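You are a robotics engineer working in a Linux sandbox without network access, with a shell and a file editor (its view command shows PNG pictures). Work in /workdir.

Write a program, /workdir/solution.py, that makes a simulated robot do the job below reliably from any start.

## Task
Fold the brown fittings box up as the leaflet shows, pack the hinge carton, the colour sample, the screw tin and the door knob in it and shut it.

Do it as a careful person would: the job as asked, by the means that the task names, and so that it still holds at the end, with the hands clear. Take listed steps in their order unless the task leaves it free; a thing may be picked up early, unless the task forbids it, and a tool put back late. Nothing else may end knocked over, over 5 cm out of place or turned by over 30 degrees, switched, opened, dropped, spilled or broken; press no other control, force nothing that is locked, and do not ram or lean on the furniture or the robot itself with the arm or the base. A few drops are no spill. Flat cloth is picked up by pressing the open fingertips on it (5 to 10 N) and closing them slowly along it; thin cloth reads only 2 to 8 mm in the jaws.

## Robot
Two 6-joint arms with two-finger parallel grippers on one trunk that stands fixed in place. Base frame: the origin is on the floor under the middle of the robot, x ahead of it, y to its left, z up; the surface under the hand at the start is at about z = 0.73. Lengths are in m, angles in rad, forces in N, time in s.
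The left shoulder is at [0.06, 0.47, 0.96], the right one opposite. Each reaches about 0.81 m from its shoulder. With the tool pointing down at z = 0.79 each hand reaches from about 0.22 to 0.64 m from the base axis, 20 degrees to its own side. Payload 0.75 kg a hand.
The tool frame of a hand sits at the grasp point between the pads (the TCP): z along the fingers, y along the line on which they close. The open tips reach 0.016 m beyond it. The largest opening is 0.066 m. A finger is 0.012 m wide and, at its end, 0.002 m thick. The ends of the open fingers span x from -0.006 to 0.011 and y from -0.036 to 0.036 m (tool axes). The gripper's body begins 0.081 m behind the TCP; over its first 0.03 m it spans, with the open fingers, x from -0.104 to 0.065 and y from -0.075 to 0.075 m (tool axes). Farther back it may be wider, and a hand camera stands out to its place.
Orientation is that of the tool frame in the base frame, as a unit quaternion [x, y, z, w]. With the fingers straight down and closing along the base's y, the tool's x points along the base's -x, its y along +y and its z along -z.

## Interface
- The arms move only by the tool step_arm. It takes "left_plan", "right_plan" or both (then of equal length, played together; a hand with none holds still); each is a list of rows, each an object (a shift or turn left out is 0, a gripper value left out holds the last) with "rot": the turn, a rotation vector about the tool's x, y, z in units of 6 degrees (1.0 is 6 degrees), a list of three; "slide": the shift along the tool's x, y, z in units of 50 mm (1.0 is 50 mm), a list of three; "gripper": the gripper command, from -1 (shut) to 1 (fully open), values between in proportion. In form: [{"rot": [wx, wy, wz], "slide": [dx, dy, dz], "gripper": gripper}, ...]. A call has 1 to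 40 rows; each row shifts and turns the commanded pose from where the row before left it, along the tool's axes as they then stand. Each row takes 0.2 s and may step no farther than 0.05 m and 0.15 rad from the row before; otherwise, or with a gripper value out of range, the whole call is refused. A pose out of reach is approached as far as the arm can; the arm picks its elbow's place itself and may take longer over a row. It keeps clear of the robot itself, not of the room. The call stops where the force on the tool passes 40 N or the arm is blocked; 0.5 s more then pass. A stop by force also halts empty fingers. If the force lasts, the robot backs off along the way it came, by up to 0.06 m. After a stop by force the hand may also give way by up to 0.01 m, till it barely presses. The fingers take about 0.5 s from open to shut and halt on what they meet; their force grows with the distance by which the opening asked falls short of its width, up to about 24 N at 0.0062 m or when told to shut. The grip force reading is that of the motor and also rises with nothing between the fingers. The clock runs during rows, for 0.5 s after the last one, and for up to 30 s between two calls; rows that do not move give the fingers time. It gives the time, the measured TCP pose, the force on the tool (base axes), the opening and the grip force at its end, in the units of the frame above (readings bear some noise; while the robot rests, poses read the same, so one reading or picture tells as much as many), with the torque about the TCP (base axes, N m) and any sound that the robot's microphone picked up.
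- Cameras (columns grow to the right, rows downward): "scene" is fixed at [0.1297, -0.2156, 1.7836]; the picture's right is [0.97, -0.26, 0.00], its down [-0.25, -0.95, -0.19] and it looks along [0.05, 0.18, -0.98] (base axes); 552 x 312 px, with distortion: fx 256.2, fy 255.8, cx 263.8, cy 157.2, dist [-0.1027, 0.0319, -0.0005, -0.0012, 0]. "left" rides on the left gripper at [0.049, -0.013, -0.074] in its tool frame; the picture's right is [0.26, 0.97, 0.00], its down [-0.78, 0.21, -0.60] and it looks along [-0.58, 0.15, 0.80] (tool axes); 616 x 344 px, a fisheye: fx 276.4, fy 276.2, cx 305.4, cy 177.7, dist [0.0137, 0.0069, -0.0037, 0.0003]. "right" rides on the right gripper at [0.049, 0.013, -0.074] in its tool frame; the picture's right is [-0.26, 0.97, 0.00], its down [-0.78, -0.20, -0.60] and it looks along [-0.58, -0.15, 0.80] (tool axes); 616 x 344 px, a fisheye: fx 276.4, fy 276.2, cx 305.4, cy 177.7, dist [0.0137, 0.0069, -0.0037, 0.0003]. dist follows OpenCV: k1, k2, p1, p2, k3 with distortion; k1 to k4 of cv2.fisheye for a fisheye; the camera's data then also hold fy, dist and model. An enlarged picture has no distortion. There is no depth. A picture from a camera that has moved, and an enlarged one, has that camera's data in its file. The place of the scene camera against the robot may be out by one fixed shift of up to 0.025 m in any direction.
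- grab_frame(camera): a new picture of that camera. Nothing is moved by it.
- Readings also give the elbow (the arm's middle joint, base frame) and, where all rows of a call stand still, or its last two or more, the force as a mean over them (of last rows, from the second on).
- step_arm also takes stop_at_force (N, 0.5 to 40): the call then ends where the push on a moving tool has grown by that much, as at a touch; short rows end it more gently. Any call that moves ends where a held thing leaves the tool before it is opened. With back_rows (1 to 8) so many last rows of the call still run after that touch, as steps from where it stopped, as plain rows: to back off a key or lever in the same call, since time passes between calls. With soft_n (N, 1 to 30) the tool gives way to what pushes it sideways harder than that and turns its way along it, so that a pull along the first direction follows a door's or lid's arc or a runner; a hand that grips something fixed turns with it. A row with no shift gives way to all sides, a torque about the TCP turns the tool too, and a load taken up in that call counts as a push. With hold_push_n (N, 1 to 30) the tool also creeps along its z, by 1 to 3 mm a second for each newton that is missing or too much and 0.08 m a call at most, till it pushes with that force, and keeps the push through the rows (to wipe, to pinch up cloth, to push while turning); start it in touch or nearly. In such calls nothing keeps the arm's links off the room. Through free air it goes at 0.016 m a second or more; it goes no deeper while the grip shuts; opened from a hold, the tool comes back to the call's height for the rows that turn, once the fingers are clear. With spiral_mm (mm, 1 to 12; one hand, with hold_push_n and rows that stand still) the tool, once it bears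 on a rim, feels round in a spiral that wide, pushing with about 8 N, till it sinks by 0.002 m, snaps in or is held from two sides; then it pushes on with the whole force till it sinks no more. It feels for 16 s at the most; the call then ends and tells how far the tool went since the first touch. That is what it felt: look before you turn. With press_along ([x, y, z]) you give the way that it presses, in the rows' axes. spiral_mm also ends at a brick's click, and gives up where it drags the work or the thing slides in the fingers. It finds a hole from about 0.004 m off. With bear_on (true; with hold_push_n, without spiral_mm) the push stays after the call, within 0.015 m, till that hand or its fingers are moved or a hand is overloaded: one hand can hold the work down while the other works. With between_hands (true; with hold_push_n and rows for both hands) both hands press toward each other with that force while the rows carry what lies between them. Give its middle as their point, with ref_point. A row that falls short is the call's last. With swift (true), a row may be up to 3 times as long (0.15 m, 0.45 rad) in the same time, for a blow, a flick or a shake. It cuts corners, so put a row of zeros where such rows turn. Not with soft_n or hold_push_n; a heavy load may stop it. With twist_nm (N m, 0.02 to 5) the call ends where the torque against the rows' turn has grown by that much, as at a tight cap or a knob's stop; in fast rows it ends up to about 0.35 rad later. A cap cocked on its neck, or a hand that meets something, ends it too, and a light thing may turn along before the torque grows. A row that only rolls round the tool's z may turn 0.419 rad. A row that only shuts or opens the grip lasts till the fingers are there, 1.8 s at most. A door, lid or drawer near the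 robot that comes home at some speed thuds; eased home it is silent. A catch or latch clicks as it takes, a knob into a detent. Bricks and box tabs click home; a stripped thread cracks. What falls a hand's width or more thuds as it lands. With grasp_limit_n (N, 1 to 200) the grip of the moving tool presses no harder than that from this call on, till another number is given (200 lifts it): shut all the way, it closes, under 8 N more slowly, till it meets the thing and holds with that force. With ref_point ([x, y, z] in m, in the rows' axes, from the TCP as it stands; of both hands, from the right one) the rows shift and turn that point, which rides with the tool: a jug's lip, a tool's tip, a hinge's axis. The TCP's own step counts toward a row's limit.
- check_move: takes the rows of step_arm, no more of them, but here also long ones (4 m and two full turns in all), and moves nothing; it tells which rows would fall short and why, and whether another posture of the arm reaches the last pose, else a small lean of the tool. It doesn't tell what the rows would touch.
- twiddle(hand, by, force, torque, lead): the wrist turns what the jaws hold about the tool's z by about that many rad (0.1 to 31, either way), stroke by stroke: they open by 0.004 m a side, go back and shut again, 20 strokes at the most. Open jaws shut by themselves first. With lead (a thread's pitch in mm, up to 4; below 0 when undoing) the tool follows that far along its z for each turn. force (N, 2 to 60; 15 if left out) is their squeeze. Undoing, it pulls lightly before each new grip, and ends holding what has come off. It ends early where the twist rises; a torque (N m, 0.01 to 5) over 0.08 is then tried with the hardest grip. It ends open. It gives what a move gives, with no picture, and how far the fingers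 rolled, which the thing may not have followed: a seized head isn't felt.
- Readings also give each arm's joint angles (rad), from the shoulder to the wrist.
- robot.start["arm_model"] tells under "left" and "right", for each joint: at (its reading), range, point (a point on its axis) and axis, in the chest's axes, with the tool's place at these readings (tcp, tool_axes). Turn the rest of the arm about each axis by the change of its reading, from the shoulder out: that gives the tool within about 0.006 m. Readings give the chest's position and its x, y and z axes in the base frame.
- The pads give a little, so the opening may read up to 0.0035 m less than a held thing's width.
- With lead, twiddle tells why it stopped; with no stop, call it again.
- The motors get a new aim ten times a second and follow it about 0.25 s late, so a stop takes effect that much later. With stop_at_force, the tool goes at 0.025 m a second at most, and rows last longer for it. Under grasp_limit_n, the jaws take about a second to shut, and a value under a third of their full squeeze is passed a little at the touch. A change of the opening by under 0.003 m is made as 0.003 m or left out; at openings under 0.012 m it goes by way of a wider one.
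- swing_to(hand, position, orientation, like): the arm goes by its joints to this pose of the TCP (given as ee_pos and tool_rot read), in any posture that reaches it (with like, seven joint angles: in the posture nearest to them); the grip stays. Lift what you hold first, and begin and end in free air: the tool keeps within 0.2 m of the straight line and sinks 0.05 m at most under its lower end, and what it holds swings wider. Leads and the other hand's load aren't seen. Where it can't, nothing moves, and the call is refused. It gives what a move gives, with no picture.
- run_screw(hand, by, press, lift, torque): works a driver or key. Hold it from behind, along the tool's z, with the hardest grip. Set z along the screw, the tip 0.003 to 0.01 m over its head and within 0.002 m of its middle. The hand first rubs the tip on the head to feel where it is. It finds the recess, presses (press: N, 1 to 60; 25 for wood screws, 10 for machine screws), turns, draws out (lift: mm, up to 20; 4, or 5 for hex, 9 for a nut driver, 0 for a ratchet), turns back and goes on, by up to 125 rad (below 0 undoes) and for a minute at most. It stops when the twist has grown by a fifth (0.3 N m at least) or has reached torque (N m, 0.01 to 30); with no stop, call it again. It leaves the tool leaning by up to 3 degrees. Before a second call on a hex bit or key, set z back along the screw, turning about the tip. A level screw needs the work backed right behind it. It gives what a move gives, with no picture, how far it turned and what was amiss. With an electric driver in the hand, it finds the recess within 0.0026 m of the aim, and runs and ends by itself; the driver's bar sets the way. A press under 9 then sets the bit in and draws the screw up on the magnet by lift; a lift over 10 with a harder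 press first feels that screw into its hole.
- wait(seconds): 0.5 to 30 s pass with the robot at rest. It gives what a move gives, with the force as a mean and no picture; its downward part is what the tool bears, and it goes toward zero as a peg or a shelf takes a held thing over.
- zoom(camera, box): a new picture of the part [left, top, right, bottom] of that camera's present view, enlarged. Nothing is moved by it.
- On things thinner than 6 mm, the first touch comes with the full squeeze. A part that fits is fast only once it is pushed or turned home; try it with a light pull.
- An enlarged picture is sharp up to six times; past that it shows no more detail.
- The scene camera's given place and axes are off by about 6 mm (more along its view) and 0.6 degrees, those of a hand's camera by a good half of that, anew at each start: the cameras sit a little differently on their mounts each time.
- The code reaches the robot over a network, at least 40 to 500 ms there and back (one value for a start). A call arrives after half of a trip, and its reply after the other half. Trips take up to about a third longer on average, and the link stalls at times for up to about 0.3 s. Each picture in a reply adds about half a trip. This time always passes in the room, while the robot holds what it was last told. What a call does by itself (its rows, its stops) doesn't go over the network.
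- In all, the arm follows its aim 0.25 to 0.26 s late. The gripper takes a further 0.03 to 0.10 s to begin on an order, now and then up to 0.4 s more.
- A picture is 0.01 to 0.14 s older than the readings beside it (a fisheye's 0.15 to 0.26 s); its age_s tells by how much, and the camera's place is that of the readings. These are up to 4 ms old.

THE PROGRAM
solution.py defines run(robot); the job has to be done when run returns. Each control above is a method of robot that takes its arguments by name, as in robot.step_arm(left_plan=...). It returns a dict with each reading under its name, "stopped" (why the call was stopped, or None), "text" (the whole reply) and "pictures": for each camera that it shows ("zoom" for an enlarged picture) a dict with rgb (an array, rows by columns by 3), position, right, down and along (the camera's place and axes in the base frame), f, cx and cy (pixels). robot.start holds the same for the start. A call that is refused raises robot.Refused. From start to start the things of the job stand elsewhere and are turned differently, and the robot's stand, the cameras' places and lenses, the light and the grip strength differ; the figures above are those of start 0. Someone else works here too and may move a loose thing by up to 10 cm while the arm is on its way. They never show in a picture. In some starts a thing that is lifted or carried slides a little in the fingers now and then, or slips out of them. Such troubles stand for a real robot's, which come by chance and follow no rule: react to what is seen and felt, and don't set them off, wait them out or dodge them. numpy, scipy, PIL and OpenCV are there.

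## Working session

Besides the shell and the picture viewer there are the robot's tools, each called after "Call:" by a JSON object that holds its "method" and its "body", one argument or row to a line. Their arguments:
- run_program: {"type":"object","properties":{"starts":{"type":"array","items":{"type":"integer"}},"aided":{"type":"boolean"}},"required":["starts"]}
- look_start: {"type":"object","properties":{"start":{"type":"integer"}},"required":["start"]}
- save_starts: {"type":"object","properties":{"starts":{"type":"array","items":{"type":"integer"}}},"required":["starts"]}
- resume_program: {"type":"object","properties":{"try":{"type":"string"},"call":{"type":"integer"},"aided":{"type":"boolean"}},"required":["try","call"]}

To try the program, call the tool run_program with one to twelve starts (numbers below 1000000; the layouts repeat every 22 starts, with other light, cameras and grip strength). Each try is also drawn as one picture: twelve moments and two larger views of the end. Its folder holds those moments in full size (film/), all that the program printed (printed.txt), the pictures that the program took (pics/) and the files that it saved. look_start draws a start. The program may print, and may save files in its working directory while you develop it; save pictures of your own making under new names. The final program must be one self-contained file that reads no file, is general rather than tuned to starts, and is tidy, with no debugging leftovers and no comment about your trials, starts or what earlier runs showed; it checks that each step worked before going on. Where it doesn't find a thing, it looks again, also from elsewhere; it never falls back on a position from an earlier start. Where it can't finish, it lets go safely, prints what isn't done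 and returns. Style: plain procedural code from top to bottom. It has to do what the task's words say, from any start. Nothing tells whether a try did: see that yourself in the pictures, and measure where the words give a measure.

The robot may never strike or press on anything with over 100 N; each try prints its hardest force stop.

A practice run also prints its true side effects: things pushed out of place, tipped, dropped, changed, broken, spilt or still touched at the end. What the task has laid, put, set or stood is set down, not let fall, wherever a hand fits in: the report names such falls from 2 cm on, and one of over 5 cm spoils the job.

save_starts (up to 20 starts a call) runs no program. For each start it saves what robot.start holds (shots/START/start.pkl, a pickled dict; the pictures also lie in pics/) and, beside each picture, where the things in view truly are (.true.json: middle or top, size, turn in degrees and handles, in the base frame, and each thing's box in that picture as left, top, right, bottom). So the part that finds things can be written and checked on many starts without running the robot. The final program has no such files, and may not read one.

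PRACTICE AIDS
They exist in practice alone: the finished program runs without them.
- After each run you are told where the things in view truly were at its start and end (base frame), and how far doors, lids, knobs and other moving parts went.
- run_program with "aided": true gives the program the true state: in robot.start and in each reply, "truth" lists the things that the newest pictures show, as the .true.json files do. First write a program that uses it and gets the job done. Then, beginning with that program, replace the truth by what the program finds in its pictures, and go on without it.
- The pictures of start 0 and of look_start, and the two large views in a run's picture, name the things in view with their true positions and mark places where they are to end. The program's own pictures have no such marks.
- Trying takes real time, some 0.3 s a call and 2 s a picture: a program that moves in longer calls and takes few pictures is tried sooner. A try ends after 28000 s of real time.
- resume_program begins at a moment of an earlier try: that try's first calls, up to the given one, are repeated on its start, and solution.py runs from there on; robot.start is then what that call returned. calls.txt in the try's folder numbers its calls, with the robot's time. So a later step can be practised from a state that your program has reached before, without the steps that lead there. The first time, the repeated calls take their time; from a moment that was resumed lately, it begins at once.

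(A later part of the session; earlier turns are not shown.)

```bash
cd /workdir && cat src/7_job.py
```

```text
# ---------------------------------------------------------------- packing and shutting

def in_box(name):
    u, v, _ = to_box(PLACES[name].centre)
    return abs(u) < 80 and -75 < v < 70


def pack(name):
    """Sets a thing down in the box and tells whether it did.

    A thing that only a leaning hand can reach is first brought nearer. One that has fallen into the box is taken up
    and set down anew, if there is room for the fingers.
    """
    u, leftward = ITEMS[name].place
    goal = from_box((u, leftward * end_of("left"), 0))
    hand, heading, tilt, pose = plan_carry(name, goal, (BOX["heading"], BOX["heading"] + 180), TABLE + CARD, 15)
    grasp = grasp_pose(PLACES[name].centre, heading, tilt)
    if in_box(name) and crowding(grasp, obstacles(name)) > 1.8:
        return True
    if awkwardness(hand, grasp) > 2:
        park(name, free_spot(name))
    elif carry(name, hand, heading, tilt, pose):
        inspect()
        return in_box(name)
    return False


def against_front(hand, v, z):
    """Both open fingertips on the outside of the front wall."""
    return at((0, v + 4.6, z), upright(hand, 40), width=40)


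def under_lid(back, lid, along, tilt, width, gap=0):
    """The upper fingertip on the outer face of the lid."""
    R = across(-tilt)
    point = on_lid(back, lid, along) + slope(back + lid - 90) * (CARD / 2 + gap)
    return at(point, R, fingertip(R, V + UP, width + 2), width)


def astride_hinge(lid):
    """One fingertip behind the upright back wall and the other on the lid."""
    span = (on_lid(90, lid, 45) + slope(lid) * CARD / 2)[1:] - (-88, 34)
    return under_lid(90, lid, 45, heading_of(span), length(span) - 3)


def lid_face(lid, short_by, flap=0, beyond=0):
    """A point, as v and z, on the outside of the lid or its flap, with the back wall upright."""
    return (on_lid(90, lid, 163 - short_by, flap, beyond) + slope(lid + flap) * CARD / 2)[1:]


def astride_flap(lid, share):
    """One fingertip on the lid and the other near the edge of the flap, which it turns in as the share goes to 1."""
    return jaws(lid_face(lid, 0, 45 + 77 * share, 39 - 9 * share), lid_face(lid, 23 + 9 * share))


def bring_lid_over():
    """One hand pushes the back wall upright and the lid most of the way over, the other keeps the box from sliding."""
    front, back = hand_at(1), hand_at(-1)
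    wall, lid = angle_of("back wall"), angle_of("lid")

    def lifting(share, gap=0):
        low = np.clip((90 - wall - lid) / 57, 0, 1) * (1 - share)
        return under_lid(wall + (90 - wall) * share, lid, 40 + 100 * low, 60 + 18 * low, 54 - 34 * low, gap)

    come_close({front: against_front(front, 110, 80), back: above(backed(lifting(0, 25), 100), 40)})
    move({front: [against_front(front, 110, 30), against_front(front, 88, 30)],
          back: [backed(lifting(0, 25), 90), lifting(0, 15)]}, pace=20)
    move({back: [lifting(share) for share in steps(0, 1, 11)]})
    move({back: [under_lid(90, angle, 40 + angle / 13, 60 - angle / 3.7, 54) for angle in steps(min(lid, 60), 66, 11)]
          + [astride_hinge(66)]})
    move({front: [against_front(front, 150, 40), against_front(front, 160, 130)]})
    assume({"back wall": 88, "lid": 58})


def shut_lid():
    """Tucks the flap in behind the front wall and presses the lid down."""
    front, back = hand_at(1), hand_at(-1)
    if angle_of("back wall", "lid") < 150:
        bring_lid_over()
    else:
        come_close({back: backed(astride_hinge(66), 70)})
        move({back: [backed(astride_hinge(66), distance) for distance in (60, 0)]}, pace=10)
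    move({front: route(front, above(astride_flap(56, 0), 70), 190)}, still=2)
    look({"back wall": (78, 94), "lid": (30, 84)})
    lid = min(76, angle_of("back wall", "lid") - 88)
    if lid < 46:
        raise RuntimeError("the lid does not come over")
    move({front: [above(astride_flap(lid, 0), 35)]}, pace=15)
    settle(front)
    move({front: [astride_flap(lid, share) for share in np.linspace(0, 1, 9)]}, pace=8, closing=4, still=2)
    angles = steps(lid, 77, 10)
    move({front: [astride_flap(angle, 1) for angle in angles],
          back: [astride_hinge(max(66, angle - 6)) for angle in angles]}, still=1)
    move({front: [jaws(tip, lid_face(angle, 32)) for tip, angle in (((67, 61), 80), ((74, 62), 82), ((98, 68), 83))],
          back: [astride_hinge(75)]}, pace=3, turning=4, closing=5)
    move({front: [jaws((100, 66 - 14 * t), lid_face(83 + 8 * t, 32)) for t in steps(0, 1, 6)],
          back: [astride_hinge(75 + 13 * t) for t in steps(0, 1, 6)]})
    move({hand: [pressing(aim(hand), -3 * UP)] for hand in HANDS})
    wait(12)
    move({front: [above(aim(front), 60)]}, pace=10)
    move({back: [above(aim(back), 60)]}, pace=10)
    assume({"back wall": 88, "lid": 92, "flap": 85})


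# ---------------------------------------------------------------- the job

def is_covered():
    return angle_of("back wall", "lid") > 125


def bring_to_work_place():
    for _ in range(5):
        if is_covered() or not out_of_place():
            return
        if is_tray():
            carry_box()
        else:
            clear_the_way()
            drag_blank(work_place())
    raise RuntimeError("the box cannot be brought within reach of both hands")


def fold(creases, least, groups, step, *arguments):
    """Takes a step, again if need be, till the creases are seen to stand at least at the angle."""
    for _ in range(6):
        if angle_of(*creases) < least:
            try:
                bring_to_work_place()
                step(*arguments)
            except RuntimeError as trouble:
                recover(trouble)
            inspect(*groups)
    if angle_of(*creases) < least:
        raise RuntimeError(f"the {creases[-1]} does not stay folded")


def lock_front():
    (press_tabs_home if is_tray() else roll_front_over)()


def close_up():
    (shut_lid if angle_of("flap") > 45 or is_covered() else fold_flap)()


def fold_box():
    for s in (-1, 1):
        side, *ears = carried_by(f"{SIDES[s]} side")
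        fold([side], 82, [{side: (0, 96)}] + [{ear: (-46, 4)} for ear in ears], fold_side, s)
    for e, s in itertools.product(ENDS, SIDES):
        ear = f"{SIDES[s]} {ENDS[e]} ear"
        fold([ear], 78, [{ear: (-46, 96)}], fold_ear, s, e)
    fold(["front wall"], 22, [{"front wall": (0, 92)}], raise_front)
    fold(["wall top"], 20, [{"front wall": (8, 72), "wall top": (0, 80)}], bend_wall_top)
    fold(["wall top"], 82, [{"front wall": (22, 92)}], lock_front)
    assume({"front wall": 90})
    fold(["back wall"], 22, [{"back wall": (0, 70), "lid": (-8, 12)}], raise_back)
    for s in SIDES:
        wing = f"{SIDES[s]} wing"
        fold([wing], 90, [{"back wall": (15, 60)}, {wing: (0, 120)}], fold_wing, s)
    fold(["flap"], 45, [{"back wall": (15, 60)}, {"flap": (0, 100)}], fold_flap)


def pack_box():
    for name in ITEMS:
        for _ in range(7):
            try:
                if pack(name):
                    break
            except RuntimeError as trouble:
                recover(trouble)
                retrieve(name)
        if not in_box(name):
            raise RuntimeError(f"the {name} is not in the box")


def shut_box():
    fold(["back wall", "lid"], 173, [{"back wall": (12, 92), "lid": (0, 100)}, {"flap": (-20, 100)}], close_up)


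def run(robot):
    begin(robot)
    undone = ["folding the box", "packing it", "shutting it"]
    try:
        calibrate()
        survey(ITEMS)
        clear_the_way()
        fold_box()
        undone.remove("folding the box")
        pack_box()
        undone.remove("packing it")
        shut_box()
    except (RuntimeError, robot.Refused) as trouble:
        print(f"Not done: {', '.join(undone)}; {trouble}.")
        let_go()
```

```bash
cd /workdir && sed -n 1,190p src/6_fold.py
```

```text
# ---------------------------------------------------------------- folding

def holding(hand, u, v, pitch, roll):
    """Shut fingertips on a panel that lies on the table."""
    return within_reach(hand, at((u, v, CARD + 6 * sin(pitch + 10)), upright(hand, pitch, roll), width=0))


def hold_down(hand, pose, force):
    move({hand: [above(pose, 10)]})
    move({hand: [pose._replace(force=-2 * UP), pose._replace(force=-force * UP)]}, pace=4, still=1)


def lift_off(*hands):
    move({hand: [aim(hand)._replace(force=NO_FORCE), above(aim(hand), 12)] for hand in hands}, pace=6)


def behind_side(s, angle, ahead=0, push=0, down=0):
    """The lowest corner of the outer fingertip at the edge of a side that stands at an angle."""
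    R = spun(upright(hand_at(1), 18 if s > 0 else 10, 4 * s), UP, 10 * s)
    point = np.array([s * (91.5 + 51 * cos(angle) + CARD / 2 * sin(angle) - ahead), 55, 51 * sin(angle)])
    return at(point, R, outer_corner(R, s), OPEN, unit(-55 * s * U - point) * push - UP * down)


def outer_corner(R, s):
    return fingertip(R, s * U, OPEN) + lowest_corner(R)


def touch_table(s):
    """Puts a fingertip down just beyond the edge of a side, and tells at what height it reads the table."""
    hand = hand_at(1)
    move({hand: [above(behind_side(s, 0, -7), 8)]}, pace=15)
    settle(hand)
    move({hand: [behind_side(s, 0, -7, 0, 4)]}, pace=4, still=1)
    return whereabouts(hand, outer_corner(aim(hand).R, s))[2]


def take_up(s):
    """Presses a fingertip against the edge of a flat side and takes it up by friction, while the other hand holds."""
    pusher, holder = hand_at(1), hand_at(-1)
    held = aim(holder)
    touch_table(s)
    pushes, against = (4, 4, 9, 9, 9, 14, 14), s * box_axes() @ U / 2
    move({pusher: [behind_side(s, 0, 0, push, 4) for push in pushes],
          holder: [held._replace(force=held.force + push * against) for push in pushes]}, pace=3, still=1)
    short = np.clip(142.5 - s * whereabouts(pusher, outer_corner(aim(pusher).R, s))[0], 0, 6)
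    move({pusher: [behind_side(s, 0, short, 14, 10)]}, still=1)
    move({pusher: [behind_side(s, angle, short, push, down) for angle, push, down in (
        (0, 14, 5), (4, 14, 2), (12, 14, 1), (20, 14, 2), (30, 14, 3), (48, 12, 4))]}, pace=2.5, still=10)
    move({pusher: [behind_side(s, 48, -8), behind_side(s, 25, -16)], holder: [held]}, pace=10, still=2)
    look({f"{SIDES[s]} side": (0, 50)})


def press_side_over(s):
    """Presses a side that has come up so far over that it springs back to upright."""
    hand, bent = hand_at(1), angle_of(f"{SIDES[s]} side")
    table = touch_table(s)
    move({hand: [above(behind_side(s, 0, -7), 3), above(behind_side(s, bent), -3 * bent ** 0.5)]}, pace=10)
    R = upright(hand, 10)
    part = fingertip(R, s * U, 50)
    way = [within_reach(hand, at((s * (91.5 - inward), 55, z), R, part, 50))
           for inward, z in ((-12, 36), (4, 40), (20, 38), (31, 31), (37, 25), (39, 22))]
    move({hand: way[:-1]}, pace=7)
    slant = np.array([-0.4 * s, 0, -0.92])
    for force in range(4, 29, 3):
        move({hand: [pressing(way[-1], force * slant)]}, still=2)
        u, _, z = whereabouts(hand, part)
        if 180 - heading_of((91.5 - s * u, z - table - 2.8)) > 149:
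            break
    move({hand: [pressing(way[-1], 0.55 * force * slant)]})
    wait(12)
    way_back = ((33, 30), (18, 40), (-5, 50), (-10, 90))
    move({hand: [at((s * (91.5 - inward), 55, z), R, part) for inward, z in way_back]}, pace=12)


def raise_side(s):
    name, pusher, holder = f"{SIDES[s]} side", hand_at(1), hand_at(-1)
    stay = (55, 0, 40, 12) if s < 0 else (-52, 0, 40, 0)
    come_close({holder: above(holding(holder, *stay), 70), pusher: above(behind_side(s, 0, -7), 70)})
    hold_down(holder, holding(holder, *stay), 24)
    for least in (45, 11, 11):
        if angle_of(name) < least:
            take_up(s)
    if angle_of(name) >= 11:
        press_side_over(s)
    lift_off(*HANDS)


def fold_side(s):
    """Raises a side. If it stays flat the box is moved a little: the table's edge or the stand may be in the way."""
    try:
        raise_side(s)
    except RuntimeError as trouble:
        recover(trouble)
    inspect({f"{SIDES[s]} side": (0, 96)})
    if angle_of(f"{SIDES[s]} side") < 45 and not out_of_place():
        goal = work_place()
        drag_blank({**goal, "centre": goal["centre"] + (15 if BOX["centre"][0] < 395 else -5) * U})


def on_ear(hand, s, angle, flipped, width, rise=0):
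    """Jaws astride the ear at the hand's end of a side, with the ear turned in by the angle."""
    e = end_of(hand)
    R = spun(upright(hand, 0), UP, s * e * max(10, angle) + 180 * flipped)
    point = s * (91.5 - 36 * sin(angle)), e * (83.3 + 36 * cos(angle)), 38 + rise
    return within_reach(hand, at(point, R, width=width))


def wrist_twist(hand, poses):
    """The most that the last joint has to turn along a way."""
    q, most = inverse(hand, poses[0]), 0
    for pose in poses:
        q = inverse(hand, pose, q)
        most = max(most, abs(q[5]))
    return most


def fold_ear(s, e):
    """Grips an ear and turns it so far in that it springs back to square."""
    name, hand, holder = f"{SIDES[s]} {ENDS[e]} ear", hand_at(e), hand_at(-e)
    first, top = angle_of(name), 150
    flipped = min((0, 1), key=lambda flip: 0.1 * flip + wrist_twist(
        hand, [on_ear(hand, s, angle, flip, 0) for angle in np.linspace(first, top, 20)]))
    stay = 0, -112 * e, 35, -10 * s
    come_close({holder: above(holding(holder, *stay), 70), hand: on_ear(hand, s, first, flipped, 54, 50)})
    hold_down(holder, holding(holder, *stay), 20)
    move({hand: [on_ear(hand, s, first, flipped, 54, 25), on_ear(hand, s, first, flipped, 54)]}, pace=15)
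    settle(hand)
    first = max(10, first)
    move({hand: [on_ear(hand, s, first, flipped, 0)]}, closing=9, still=2)
    move({hand: [on_ear(hand, s, angle, flipped, 0) for angle in steps(first, top, 19)]})
    wait(10)
    move({hand: [on_ear(hand, s, angle, flipped, 0) for angle in steps(top, 90, 9)]
          + [on_ear(hand, s, 90, flipped, 30), on_ear(hand, s, 90, flipped, 30, 70)]}, closing=10)
    lift_off(holder)


def on_near_side(width, rise=0):
    return at((-91.5, -35, 36 + rise), upright(hand_at(-1), 20), width=width)


def under_front(angle, radius, tilt):
    """The lower fingertip on the outer face of the front wall, so far from its foot."""
    R = across(tilt)
    point = (-25, 86.6 + radius * cos(angle), max(6, radius * sin(angle)))
    return at(point, R, fingertip(R, V, OPEN), OPEN)


def raise_front():
    """One hand lifts the box till the other can get under the front wall and stand it up."""
    hand, lifter = hand_at(1), hand_at(-1)
    come_close({lifter: on_near_side(44, 60), hand: above(under_front(0, 130, 50), 50)})
    move({lifter: [on_near_side(44, 25), on_near_side(44)], hand: [above(under_front(0, 130, 50), 8)]}, pace=15)
    settle(hand)
    grip(lifter, 0, closing=9)
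    move({lifter: [on_near_side(0, max(0, 42 - 107 * sin(angle_of("front wall"))))]}, pace=10, still=1)
    move({hand: [under_front(0, 130, 50), under_front(0, 88, 50)]}, pace=10)
    move({lifter: [on_near_side(0), pressing(on_near_side(0), -8 * UP)], hand: [under_front(8, 90, 50)]}, pace=8)
    move({hand: [under_front(angle, 93, 50 - angle / 5) for angle in steps(8, 86, 13)]})
    wait(5)
    move({hand: [under_front(angle, 93, 50 - angle / 5) for angle in steps(86, 30, 7)] + [under_front(30, 150, 44)]})
    move({lifter: [on_near_side(0), on_near_side(30), on_near_side(30, 70)]}, closing=10)


def hold_behind_front(hand, pose):
    holder = other(hand)
    come_close({holder: above(holding(holder, 0, -112, 35, -10), 70), hand: pose})
    hold_down(holder, holding(holder, 0, -112, 35, -10), 20)


def levering(front, lean, width, radius=41, gap=0):
    """The inner fingertip on the front wall, with the jaws leaning inward against it."""
    R = across(90 - front - lean)
    point = spot("front wall", 0, 86.6 + radius, {"front wall": front}, CARD + gap)
    return at(point, R, fingertip(R, -V, width), width)


def bend_wall_top():
    """Levers the inner wall over a fingertip, so that the outer of the two creases gives first."""
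    hand, front = hand_at(1), angle_of("front wall")
    start = levering(front, 62 - front, 50, 125, 24)
    hold_behind_front(hand, above(start, 20))
    move({hand: [start, levering(front, 62 - front, 50, 95, 24), levering(50, 15, 36, 41, 10)]}, pace=15)
    settle(hand)
    move({hand: [levering(50, 15, 20)] + [levering(50 - 18 * t, 15 + 78 * t, 20) for t in steps(0, 1, 13)]},
         pace=6, closing=6)
    wait(8)
    move({hand: [levering(38, 50, 20), levering(38, 50, 44, 41, 10), above(levering(38, 50, 44, 41, 10), 80)]},
         pace=20, closing=10)
    lift_off(other(hand))
```

```bash
cd /workdir && awk '$2>270 && $2<760' runs/100_start205/calls.txt | awk '{printf "%s:%s:%s ", $1,$2,substr($4,1,4)} END{print ""}'; ls runs/100_start205/pics | head -5; ls runs/100_start205/pics | wc -l; cat mk.sh; cat dev/t3.py; ls dev
```

```text
141:271.6:step 142:271.9:zoom 143:272.3:grab 144:272.7:grab 145:274.2:step 146:276.4:step 147:278.7:step 148:280.3:step 149:281.5:step 150:286.9:step 151:287.2:zoom 152:291.2:step 153:291.5:grab 154:291.9:grab 155:296.2:step 156:296.4:zoom 157:300.6:step 158:300.8:grab 159:301.3:grab 160:305.6:step 161:306.0:zoom 162:306.4:grab 163:306.8:grab 164:308.2:step 165:310.6:step 166:312.5:step 167:313.8:step 168:316.6:step 169:317.7:step 170:324.4:step 171:326.8:step 172:327.1:zoom 173:327.5:grab 174:328.9:step 175:329.9:step 176:331.0:step 177:332.3:step 178:335.1:step 179:336.3:step 180:343.0:step 181:345.4:step 182:345.7:zoom 183:346.1:grab 184:347.3:step 185:348.7:step 186:351.4:step 187:352.6:step 188:359.3:step 189:361.7:step 190:361.9:zoom 191:362.4:grab 192:364.7:step 193:370.9:step 194:371.2:zoom 195:375.3:step 196:375.6:grab 197:375.9:grab 198:380.6:step 199:380.8:zoom 200:381.2:grab 201:381.5:grab 202:383.0:step 203:385.2:step 204:387.6:step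 205:389.2:step 206:390.5:step 207:396.0:step 208:396.2:zoom 209:400.3:step 210:400.6:grab 211:401.0:grab 212:405.2:step 213:405.4:zoom 214:409.6:step 215:409.9:grab 216:410.2:grab 217:414.6:step 218:414.8:zoom 219:415.2:grab 220:415.6:grab 221:417.0:step 222:419.4:step 223:420.9:step 224:422.7:step 225:424.5:step 226:427.1:step 227:432.5:step 228:432.8:zoom 229:436.9:step 230:437.1:grab 231:437.5:grab 232:442.1:step 233:442.4:zoom 234:442.8:grab 235:443.2:grab 236:444.6:step 237:446.8:step 238:449.1:step 239:450.7:step 240:451.9:step 241:457.5:step 242:457.8:zoom 243:461.8:step 244:462.1:grab 245:462.6:grab 246:466.9:step 247:467.2:zoom 248:471.6:step 249:471.9:grab 250:472.3:grab 251:476.8:step 252:477.1:zoom 253:477.5:grab 254:477.9:grab 255:479.3:step 256:481.5:step 257:482.9:step 258:484.7:step 259:487.2:step 260:492.8:step 261:493.1:zoom 262:497.5:step 263:497.8:grab 264:498.1:grab 265:502.6:step 266:502.9:zoom 267:507.0:step 268:507.4:grab 269:507.7:grab 270:512.8:step 271:513.0:zoom 272:513.5:grab 273:513.9:grab 274:515.3:step 275:516.8:step 276:518.0:step 277:520.3:step 278:523.0:step 279:527.5:step 280:527.9:zoom 281:531.9:step 282:532.2:grab 283:532.6:grab 284:537.6:step 285:537.9:zoom 286:538.4:grab 287:538.8:grab 288:540.2:step 289:542.3:step 290:545.3:step 291:546.9:step 292:548.0:step 293:553.4:step 294:553.7:zoom 295:557.7:step 296:558.0:grab 297:558.4:grab 298:562.4:step 299:562.7:zoom 300:563.1:grab 301:563.5:grab 302:564.9:step 303:567.2:step 304:569.0:step 305:570.4:step 306:573.2:step 307:574.5:step 308:581.3:step 309:583.7:step 310:584.0:zoom 311:584.4:grab 312:585.6:step 313:586.5:step 314:587.9:step 315:589.3:step 316:593.4:step 317:594.7:step 318:596.1:step 319:597.4:step 320:598.8:step 321:600.1:step 322:601.5:step 323:602.8:step 324:604.2:step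 325:605.3:step 326:618.1:wait 327:621.3:step 328:623.2:step 329:629.4:step 330:629.7:zoom 331:633.8:step 332:634.0:grab 333:634.4:grab 334:638.8:step 335:639.1:zoom 336:643.2:step 337:643.5:grab 338:643.8:grab 339:648.0:step 340:648.2:zoom 341:648.6:grab 342:649.0:grab 343:650.4:step 344:652.7:step 345:654.5:step 346:655.5:step 347:656.8:step 348:659.6:step 349:660.7:step 350:667.5:step 351:669.9:step 352:670.1:zoom 353:670.6:grab 354:672.0:step 355:673.4:step 356:674.5:step 357:678.6:step 358:680.0:step 359:681.3:step 360:682.7:step 361:684.0:step 362:685.4:step 363:686.6:step 364:699.4:wait 365:702.4:step 366:704.4:step 367:709.6:step 368:709.9:zoom 369:714.0:step 370:714.2:grab 371:714.6:grab 372:719.1:step 373:719.3:zoom 374:723.5:step 375:723.7:grab 376:724.1:grab 377:728.0:step 378:728.3:zoom 379:728.7:grab 380:729.1:grab 381:730.5:step 382:732.6:step 383:734.2:step 384:735.2:step 385:736.3:step 386:737.2:step 387:739.6:step 388:744.1:step 389:754.9:wait 390:758.9:step 
000_left.json
000_left.png
000_right.json
000_right.png
000_scene.json
530
#!/bin/bash
# usage: mk.sh trial.py [state.pkl]   builds a development solution.py
cd /workdir; python3 - "$@" <<'P'
import sys,base64,glob
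s=''.join(open(f).read() for f in sorted(glob.glob('src/[0-9]*.py')))
if 'def run(robot)' in s: s+='\nfinal_run=run\n'
s+=open('dev/debug.py').read()
s+='STATES=%r\n'%[base64.b64encode(open(f,'rb').read()) for f in sys.argv[2:]]
open('solution.py','w').write(s+open(sys.argv[1]).read())
P
def trial(robot):
    final_run(robot)
005_start17.pkl
005_start9.pkl
an1.py
an2.py
an3.py
an4.py
an5.py
an6.py
an7.py
d3.py
debug.py
dry.py
e1.py
e10.py
e11.py
e12.py
e13.py
e14.py
e15.py
e2.py
e3.py
e4.py
e5.py
e6.py
e6b.py
e6c.py
e7.py
e8.py
e9.py
kin.py
lib0.py
lib1.py
lib2.py
off.py
ops.py
reg.py
reg2.py
seq.py
t1.py
t10.py
t11.py
t2.py
t3.py
t4.py
t5.py
t6.py
t7.py
t8.py
t9.py
tr.py
tr0.py
vis0.py
```

```bash
cd /workdir && ls runs/100_start205/pics | grep png | tr '\n' ' ' | cut -c1-4000; echo; cat runs/100_start205/pics/$(ls runs/100_start205/pics | grep zoom.json | sed -n 20p)
```

```text
000_left.png 000_right.png 000_scene.png 002_zoom.png 003_zoom.png 006_left.png 007_right.png 010_left.png 011_right.png 015_left.png 016_right.png 019_left.png 020_right.png 023_left.png 024_right.png 027_left.png 028_right.png 031_left.png 032_right.png 035_left.png 036_right.png 039_zoom.png 041_zoom.png 042_zoom.png 045_zoom.png 047_left.png 050_left.png 052_left.png 068_left.png 072_zoom.png 074_left.png 077_left.png 079_left.png 094_left.png 097_zoom.png 098_left.png 099_right.png 108_zoom.png 111_left.png 112_right.png 114_zoom.png 115_left.png 116_right.png 125_zoom.png 127_left.png 128_right.png 130_zoom.png 131_left.png 132_right.png 143_zoom.png 144_left.png 155_zoom.png 156_left.png 164_zoom.png 165_left.png 168_zoom.png 171_left.png 172_right.png 174_zoom.png 175_left.png 176_right.png 184_zoom.png 186_left.png 187_right.png 190_zoom.png 192_left.png 193_right.png 195_zoom.png 196_left.png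 197_right.png 207_zoom.png 208_left.png 218_zoom.png 219_left.png 227_zoom.png 228_left.png 232_zoom.png 234_left.png 235_right.png 237_zoom.png 238_left.png 239_right.png 247_zoom.png 249_left.png 250_right.png 252_zoom.png 254_left.png 255_right.png 258_zoom.png 259_left.png 260_right.png 268_zoom.png 271_left.png 272_right.png 274_zoom.png 275_left.png 276_right.png 283_zoom.png 286_left.png 287_right.png 289_zoom.png 291_left.png 292_right.png 294_zoom.png 295_left.png 296_right.png 304_zoom.png 306_left.png 307_right.png 309_zoom.png 311_left.png 312_right.png 314_zoom.png 316_left.png 317_right.png 324_zoom.png 326_left.png 327_right.png 329_zoom.png 330_left.png 331_right.png 339_zoom.png 341_left.png 342_right.png 344_zoom.png 345_left.png 346_right.png 356_zoom.png 357_left.png 377_zoom.png 380_left.png 381_right.png 383_zoom.png 385_left.png 386_right.png 388_zoom.png 389_left.png 390_right.png 401_zoom.png 402_left.png 418_zoom.png 420_left.png 421_right.png 423_zoom.png 425_left.png 426_right.png 428_zoom.png 429_left.png 430_right.png 444_zoom.png 446_left.png 447_right.png 449_zoom.png 450_left.png 451_right.png 462_zoom.png 464_left.png 465_right.png 467_zoom.png 468_left.png 470_right.png 480_zoom.png 482_left.png 483_right.png 486_zoom.png 487_left.png 488_right.png 500_zoom.png 502_left.png 503_right.png 506_zoom.png 507_left.png 508_right.png 522_zoom.png 524_left.png 525_right.png 527_zoom.png 528_left.png 529_right.png 541_zoom.png 543_left.png 544_right.png 546_zoom.png 547_left.png 548_right.png 562_zoom.png 564_left.png 565_right.png 567_zoom.png 568_left.png 569_right.png 574_zoom.png 576_left.png 577_right.png 580_zoom.png 581_left.png 582_right.png 595_zoom.png 597_left.png 598_right.png 601_zoom.png 602_left.png 603_right.png 609_zoom.png 610_right.png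 617_zoom.png 618_right.png 626_zoom.png 628_left.png 629_right.png 631_zoom.png 632_left.png 633_right.png 643_zoom.png 646_left.png 647_right.png 649_zoom.png 650_left.png 651_right.png 656_zoom.png 657_right.png 664_zoom.png 665_right.png 674_zoom.png 676_left.png 677_right.png 679_zoom.png 680_left.png 681_right.png 693_zoom.png 696_left.png 697_right.png 699_right.png 701_right.png 715_right.png 718_zoom.png 720_left.png 721_right.png 723_right.png 725_right.png 741_right.png 744_zoom.png 746_left.png 747_right.png 749_left.png 751_left.png 761_left.png 764_zoom.png 766_left.png 767_right.png 769_left.png 771_left.png 783_left.png 786_zoom.png 788_left.png 789_right.png 791_zoom.png 792_left.png 793_right.png 799_zoom.png 800_left.png 801_right.png 813_zoom.png 815_left.png 816_right.png 

{"position": [0.042, -0.0491, 1.7746], "right": [-0.0868, -0.9962, 0.0], "down": [-0.9307, 0.0811, -0.3566], "along": [0.3553, -0.031, -0.9343], "f": 1005.1, "cx": 330.7, "cy": 102.6, "age_s": 0.091}
```

```bash
cd /workdir && python3 - <<'P'
import cv2, numpy as np
d='runs/100_start205/pics/'
names=['155_zoom','164_zoom','165_left','168_zoom','184_zoom','207_zoom','227_zoom','247_zoom','258_zoom','268_zoom','283_zoom','304_zoom','324_zoom','344_zoom','356_zoom','377_zoom']
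ims=[]
for n in names:
    im=cv2.imread(d+n+'.png'); h,w=im.shape[:2]; s=min(400/w,300/h); im=cv2.resize(im,None,fx=s,fy=s)
    c=np.zeros((300,400,3),np.uint8); c[:im.shape[0],:im.shape[1]]=im
    cv2.putText(c,n,(5,18),0,0.6,(0,255,255),2); ims.append(c)
cv2.imwrite('view/b205.png',np.vstack([np.hstack(ims[i:i+4]) for i in range(0,16,4)]))
P
```

```text
(no output)
```

View /workdir/view/b205.png

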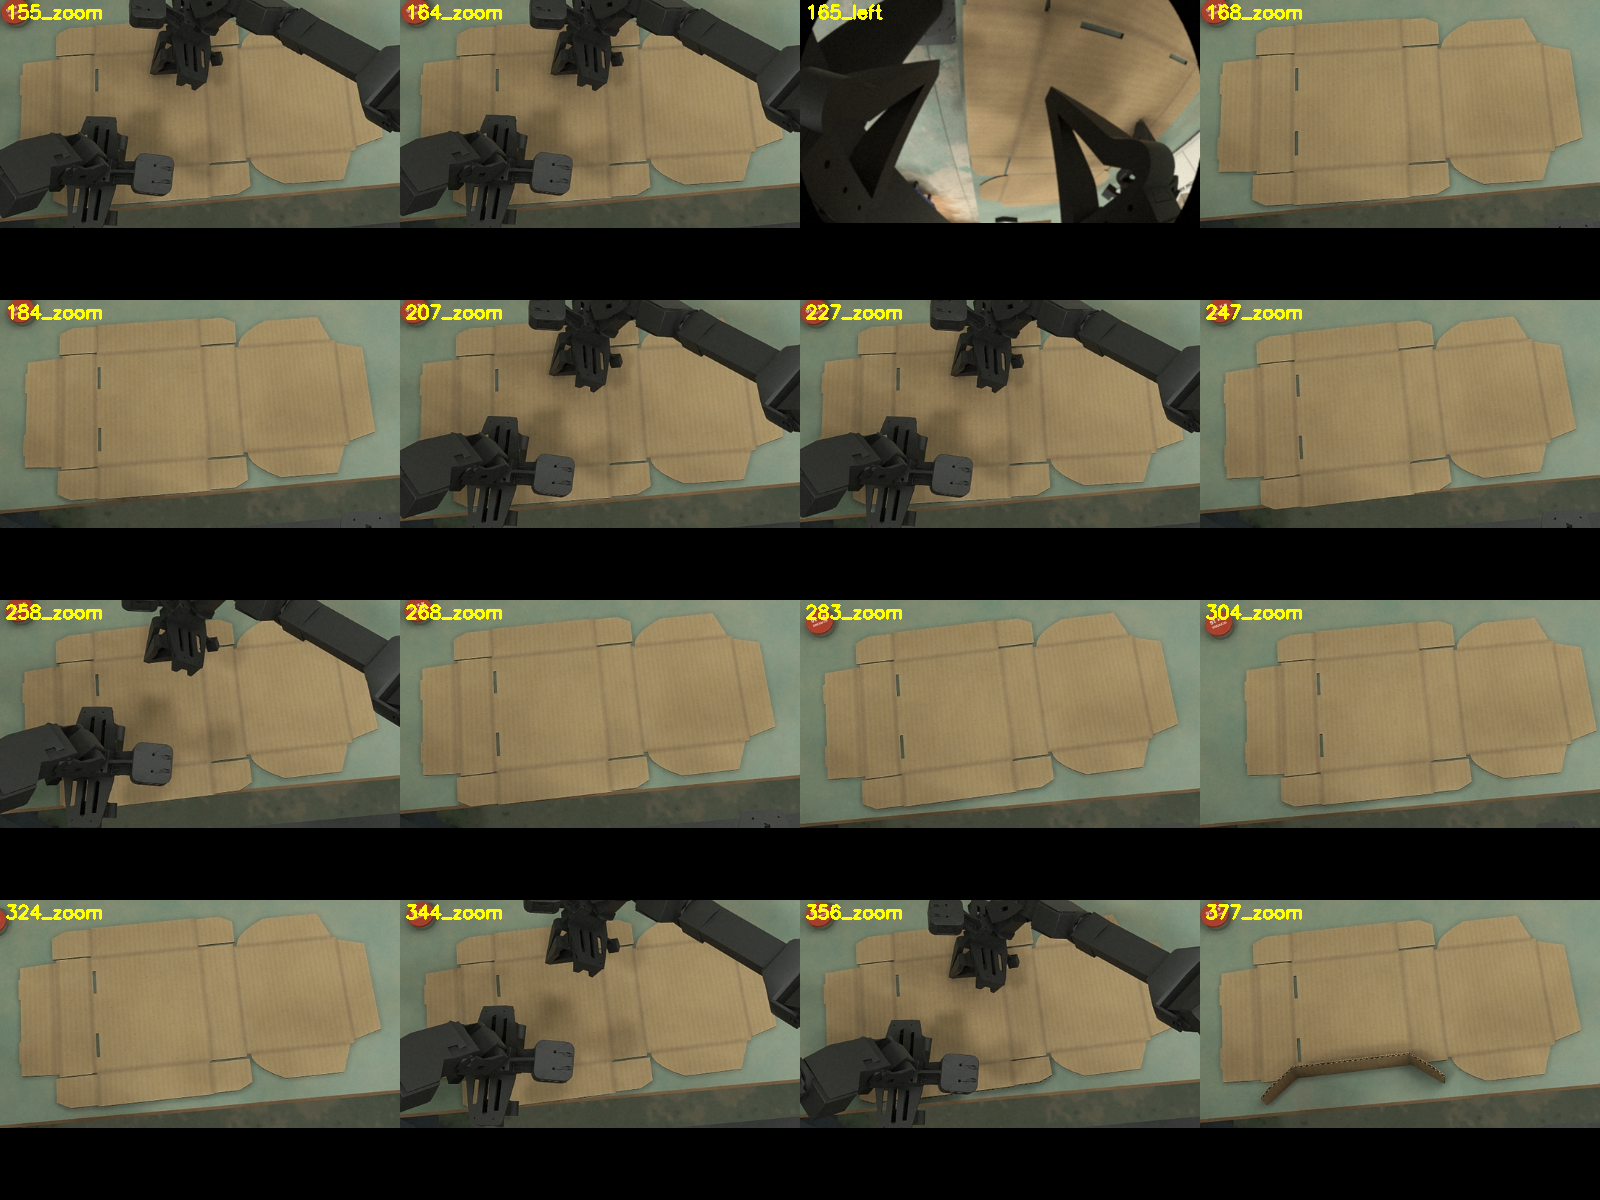

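```bash
cd /workdir && cat /tmp/brief.py; cat dev/debug.py | head -120; grep -n "fold_side" runs/099_start195/log.txt | cut -c1-260 | head -30
```

```text
import re,glob,sys,collections
for d in sorted(glob.glob('/workdir/runs/'+sys.argv[1]+'*')):
    L=open(d+'/log.txt').read().split('\n'); steps=collections.Counter(l.split()[1] for l in L if l.startswith('>>'))
    bad=[]; step=''
    for l in L:
        if l.startswith('>>'): step=l.split()[1]
        if l.startswith(('PRINT','Traceback')) or ('!!' in l and 'click' not in l) or 'failed' in l: bad.append(step+': '+l.strip()[:110])
        if l.startswith('#'):
            for n,a,t in re.findall(r'(\w+)=(-?\d+)\((-?[\d.]+)\)',l):
                if abs(int(a)-float(t))>13 and not(n[-1]=='e' and a=='0') and n!='flap': bad.append('%s:%s=%s(%s)'%(step,n,a,t))
    print(d[14:],L[-2],{k:v for k,v in steps.items() if v>1}); 
    for b in list(dict.fromkeys(bad))[:8]: print('     ',b)

# ================================================================ development only
import pickle, os, sys, time, traceback, base64, zlib
np.set_printoptions(precision=1, suppress=True, linewidth=200)
LOG = open('log.txt', 'w'); DEV = {'n': 0, 'truth': {}, 'rec': 0, 'dry': False, 'cheat': False}
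def log(*a): print(*a, file=LOG); LOG.flush()
class Link:
    def __init__(s, r): s.r = r; s.start = r.start; s.Refused = r.Refused; note(r.start)
    def __getattr__(s, k):
        def call(**kw):
            r = getattr(s.r, k)(**kw); DEV['n'] += 1; note(r)
            if k != 'step_arm' and 'heard' in r['text']: log('   !! heard in', k)
            if k == 'step_arm':
                extra = [l for l in r['text'].split('\n') if 'out of reach' in l or not l.startswith(('left', 'right', 'chest', 'time_s', 'stops so far'))]
                if extra and 'left the tool' not in str(extra): log('   !!', DEV['n'], re.sub(r'\(the readings.*|; the commanded.*|the force on the tool passed its limit', '', str(extra))[:90], *([[f.name + ':%d' % f.lineno for f in traceback.extract_stack()[:-1] if f.name not in ('move', 'g', 'call')][-2:], *[(box_axes().T @ r[h + '_wrist_force']).round() for h in HANDS]] if r['stopped'] or 'out of reach' in r['text'] else []))
            return r
        return call
def note(r):
    DEV['t'] = r.get('time_s', DEV.get('t', 0))
    for t in r.get('truth', []):
        n = t['name'].replace('brown fittings box', '').strip() or 'box'
        DEV['truth'][n] = dict(t, n=DEV['n'])
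def true_box(fresh=5):
    T = DEV['truth']
    if 'box' not in T: return None
    b = T['box']; heading = b['yaw'] - 90; c = np.array([*b['centre'][:2], 0.73]) * 1000
    m = np.sign(sin(heading)); ang = {}
    for n, t in T.items():
        if 'now' in t and t['n'] >= DEV['n'] - fresh:
            n = n.replace('lid wing', 'wing').replace('lid flap', 'flap').replace('left', 'far' if m > 0 else 'near').replace('right', 'near' if m > 0 else 'far')
            ang[n] = t['now']
    return {'centre': c, 'heading': heading, 'angles': ang}
def short(n): return ''.join(w[0] for w in n.split()) if ' ' in n else n
def compare(tag, names=()):
    t = true_box(); s = '#%d t%.0f %s box %.0f %.0f %.1f' % (DEV['n'], DEV['t'], tag, *BOX['centre'][:2], BOX['heading'])
    if t:
        s += ' err %.1f %.1f %.1f ' % (*(BOX['centre'] - t['centre'])[:2], wrapped(BOX['heading'] - t['heading']))
        s += ' '.join('%s=%.0f(%.1f)' % (short(n), BOX['angles'][n], a) for n, a in t['angles'].items() if n in names or abs(a - BOX['angles'][n]) > 4)
    else: s += ' ' + ' '.join('%s=%.0f' % (short(n), BOX['angles'][n]) for n in names)
    log(s); return t
def snapshot(): return dict(ARM=ARM, CAMERA=CAMERA, BOX=BOX, PLACES=PLACES, truth=DEV['truth'], n=DEV['n'], clicks=ROBOT['clicks'], scene={k: v for k, v in ROBOT['link'].start['pictures']['scene'].items() if k != 'rgb'})
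def plain(x):
    if isinstance(x, Pose): return ('Pose', tuple(x))
    if isinstance(x, Place): return tuple(x)
    if isinstance(x, dict): return {k: plain(v) for k, v in x.items()}
    return x
def unplain(x):
    if isinstance(x, tuple) and len(x) == 2 and isinstance(x[0], str) and x[0] == 'Pose': return Pose(*x[1])
    if isinstance(x, dict): return {k: unplain(v) for k, v in x.items()}
    return x
def mark(tag):
    report(tag)
    if DEV['dry']: return
    pickle.dump(plain(snapshot()), open('state_%s.pkl' % tag, 'wb')); log('MARK', tag, 'call', DEV['n'], 't%.0f' % DEV['t'])
def load_state(st):
    st = unplain(st)
    for k in ('ARM', 'CAMERA', 'BOX', 'PLACES'): globals()[k].clear(); globals()[k].update(st[k])
    PLACES.update({n: Place(*(*p, ITEMS[n].size)[:3]) for n, p in PLACES.items()})
    DEV.update(truth=st['truth'], n=st['n']); return st
def restore(robot):
    def off(st): return sum(np.abs(st['ARM'][h]['q'] - st['ARM'][h]['offsets'] - np.array(robot.start[h + '_joint angles'])[[0, 1, 3, 4, 5, 6]]).sum() for h in HANDS)
    st = load_state(min((pickle.loads(base64.b64decode(s)) for s in STATES), key=off)); log('state', st['n']); ROBOT.update(link=robot, reading=robot.start, clicks=st['clicks'])
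    robot.start = dict(robot.start, pictures={'scene': dict(st['scene'], rgb=np.zeros((312, 552, 3), np.uint8))})
    if DEV['dry']: move({h: [aim(h)] for h in HANDS})
def rep(tag, h, part=TIP):
    if DEV['dry']: return
    a = aim(h); p = whereabouts(h, part)
    log('  ', tag, h[0], 'tip', p, 'err', p - to_box(a.p + a.R @ part), 'F', (box_axes().T @ reading(h, 'wrist_force')).round(), 'w %.1f' % opening(h))
_as_picture = as_picture; RAW = []
def as_picture(camera, data):
    p = _as_picture(camera, data)
    if data is not ROBOT['link'].start['pictures']['scene']: RAW.append((camera, data, {k: v for k, v in ROBOT['reading'].items() if 'joint' in k or 'width' in k}))
    del RAW[:-6]; return p
def record(kind, before, count, **more):
    DEV['rec'] += 1
    pics = [(c, dict(d, rgb=cv2.imencode('.png', d['rgb'])[1].tobytes()), r) for c, d, r in RAW[-count:]]
    pickle.dump(dict(state=before, pics=pics, truth=true_box(), things=dict(DEV['truth']), **more), open('rec_%03d_%s.pkl' % (DEV['rec'], kind), 'wb'))
def frozen(): return pickle.loads(pickle.dumps(plain(snapshot())))
_look = look
def look(*groups, hands=HANDS, scene=None):
    names = [n for g in groups for n in g]
    if DEV['dry']:
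        BOX['angles'] = {**BOX['angles'], **{n: DRY[n].pop(0) if len(DRY[n]) > 1 else DRY[n][0] for n in names}}; return True
    before = frozen(); RAW[:] = RAW[-1:] if scene else []
    if not _look(*groups, hands=hands, scene=scene):
        log('   look failed'); record('look', before, 6, groups=groups); return False
    record('look', before, 6, groups=groups); t = compare('look', names)
    if DEV['cheat'] and t:
        BOX['angles'] = {**BOX['angles'], **t['angles']}
        if length(BOX['centre'] - t['centre']) > 10 or abs(wrapped(BOX['heading'] - t['heading'])) > 2.5: BOX.update(centre=t['centre'], heading=t['heading']); log('   (pose from truth)')
    return True
_sighting = sighting
def sighting(hand, first):
    before = frozen(); s = _sighting(hand, first); record('calib', before, 1)
    if s is None: log('   no sighting', hand)
    return s
_spot_item = spot_item
def spot_item(picture, name, middle, radius, fallen=False):
    before = frozen(); ok = _spot_item(picture, name, middle, radius, fallen); t = DEV['truth'].get(name)
    if picture is not DEV.get('pic'): record('item', before, 1, name=name, middle=middle, radius=radius); DEV['pic'] = picture
    if ok: log('   spot', name, picture['camera'], PLACES[name][0][:2], *(('err', PLACES[name][0][:2] - np.array(t['centre'][:2]) * 1000, round(wrapped(PLACES[name][1] - t['yaw'], 180)) * (not is_round(PLACES[name].size))) if t else ()), *([PLACES[name].size, t and t['centre'][2]] if fallen else []))
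    return ok
# ---- design-time clearance model
BODY = np.array([[-30, 30, -75, 75, -111, -81], [-35, 35, -35, 35, -200, -111], [-120, -30, -24, 24, -145, -85], [30, 68, -33, 33, -105, -70], [-28, 28, -63, 63, -81, -50]], float)
GRID = np.vstack([np.stack(np.meshgrid(*[np.linspace(b[2 * i], b[2 * i + 1], 4) for i in range(3)]), -1).reshape(-1, 3) for b in BODY[:4]])
def hand_points(w): return np.vstack([GRID, [[x * (6 + 22 * t), s * (w / 2 + o * (2 + 28 * t)), 16 - 71 * t] for t in np.linspace(0, 1, 5) for s in (1, -1) for x in (1, -1) for o in (0, 1)]])
def watch():
    pts = {h: aim(h).p + hand_points(aim(h).width) @ aim(h).R.T for h in HANDS}; best = 1e9
    for h, o in (HANDS, HANDS[::-1]):
        L = (pts[h] - aim(o).p) @ aim(o).R; d = np.maximum(BODY[None, :, 0::2] - L[:, None], L[:, None] - BODY[None, :, 1::2])
        best = min(best, (length(np.maximum(d, 0)) + np.minimum(d.max(2), 0)).min())
    out = {'hands': best}
    for h in HANDS:
        q = ARM[h]['q']; n = h[0]
        out[n + 'table'] = pts[h][:256, 2].min() - TABLE; out[n + 'plat'] = np.maximum(pts[h][:, 0] - 160, pts[h][:, 2] - 830).min()
        out[n + 'reach'] = 606 - length(to_wrist(h, aim(h))); out[n + 'q4'] = abs(q[4]) * 50
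        out.update({n + 'lim%d' % j: 100 * min(q[j] - JOINT_RANGE[j, 0], JOINT_RANGE[j, 1] - q[j]) for j in range(6)})
        if BOX: DEV.setdefault('low', []).append(to_box(pts[h][pts[h][:, 2] < TABLE + 35]))
    m = DEV.setdefault('min', {})
    for k, v in out.items(): m[k] = min(m.get(k, 1e9), v)
12:>> fold_side_-1 call 68 t119
22:>> fold_side_-1 call 126 t222
27:>> fold_side_1 call 168 t302
```

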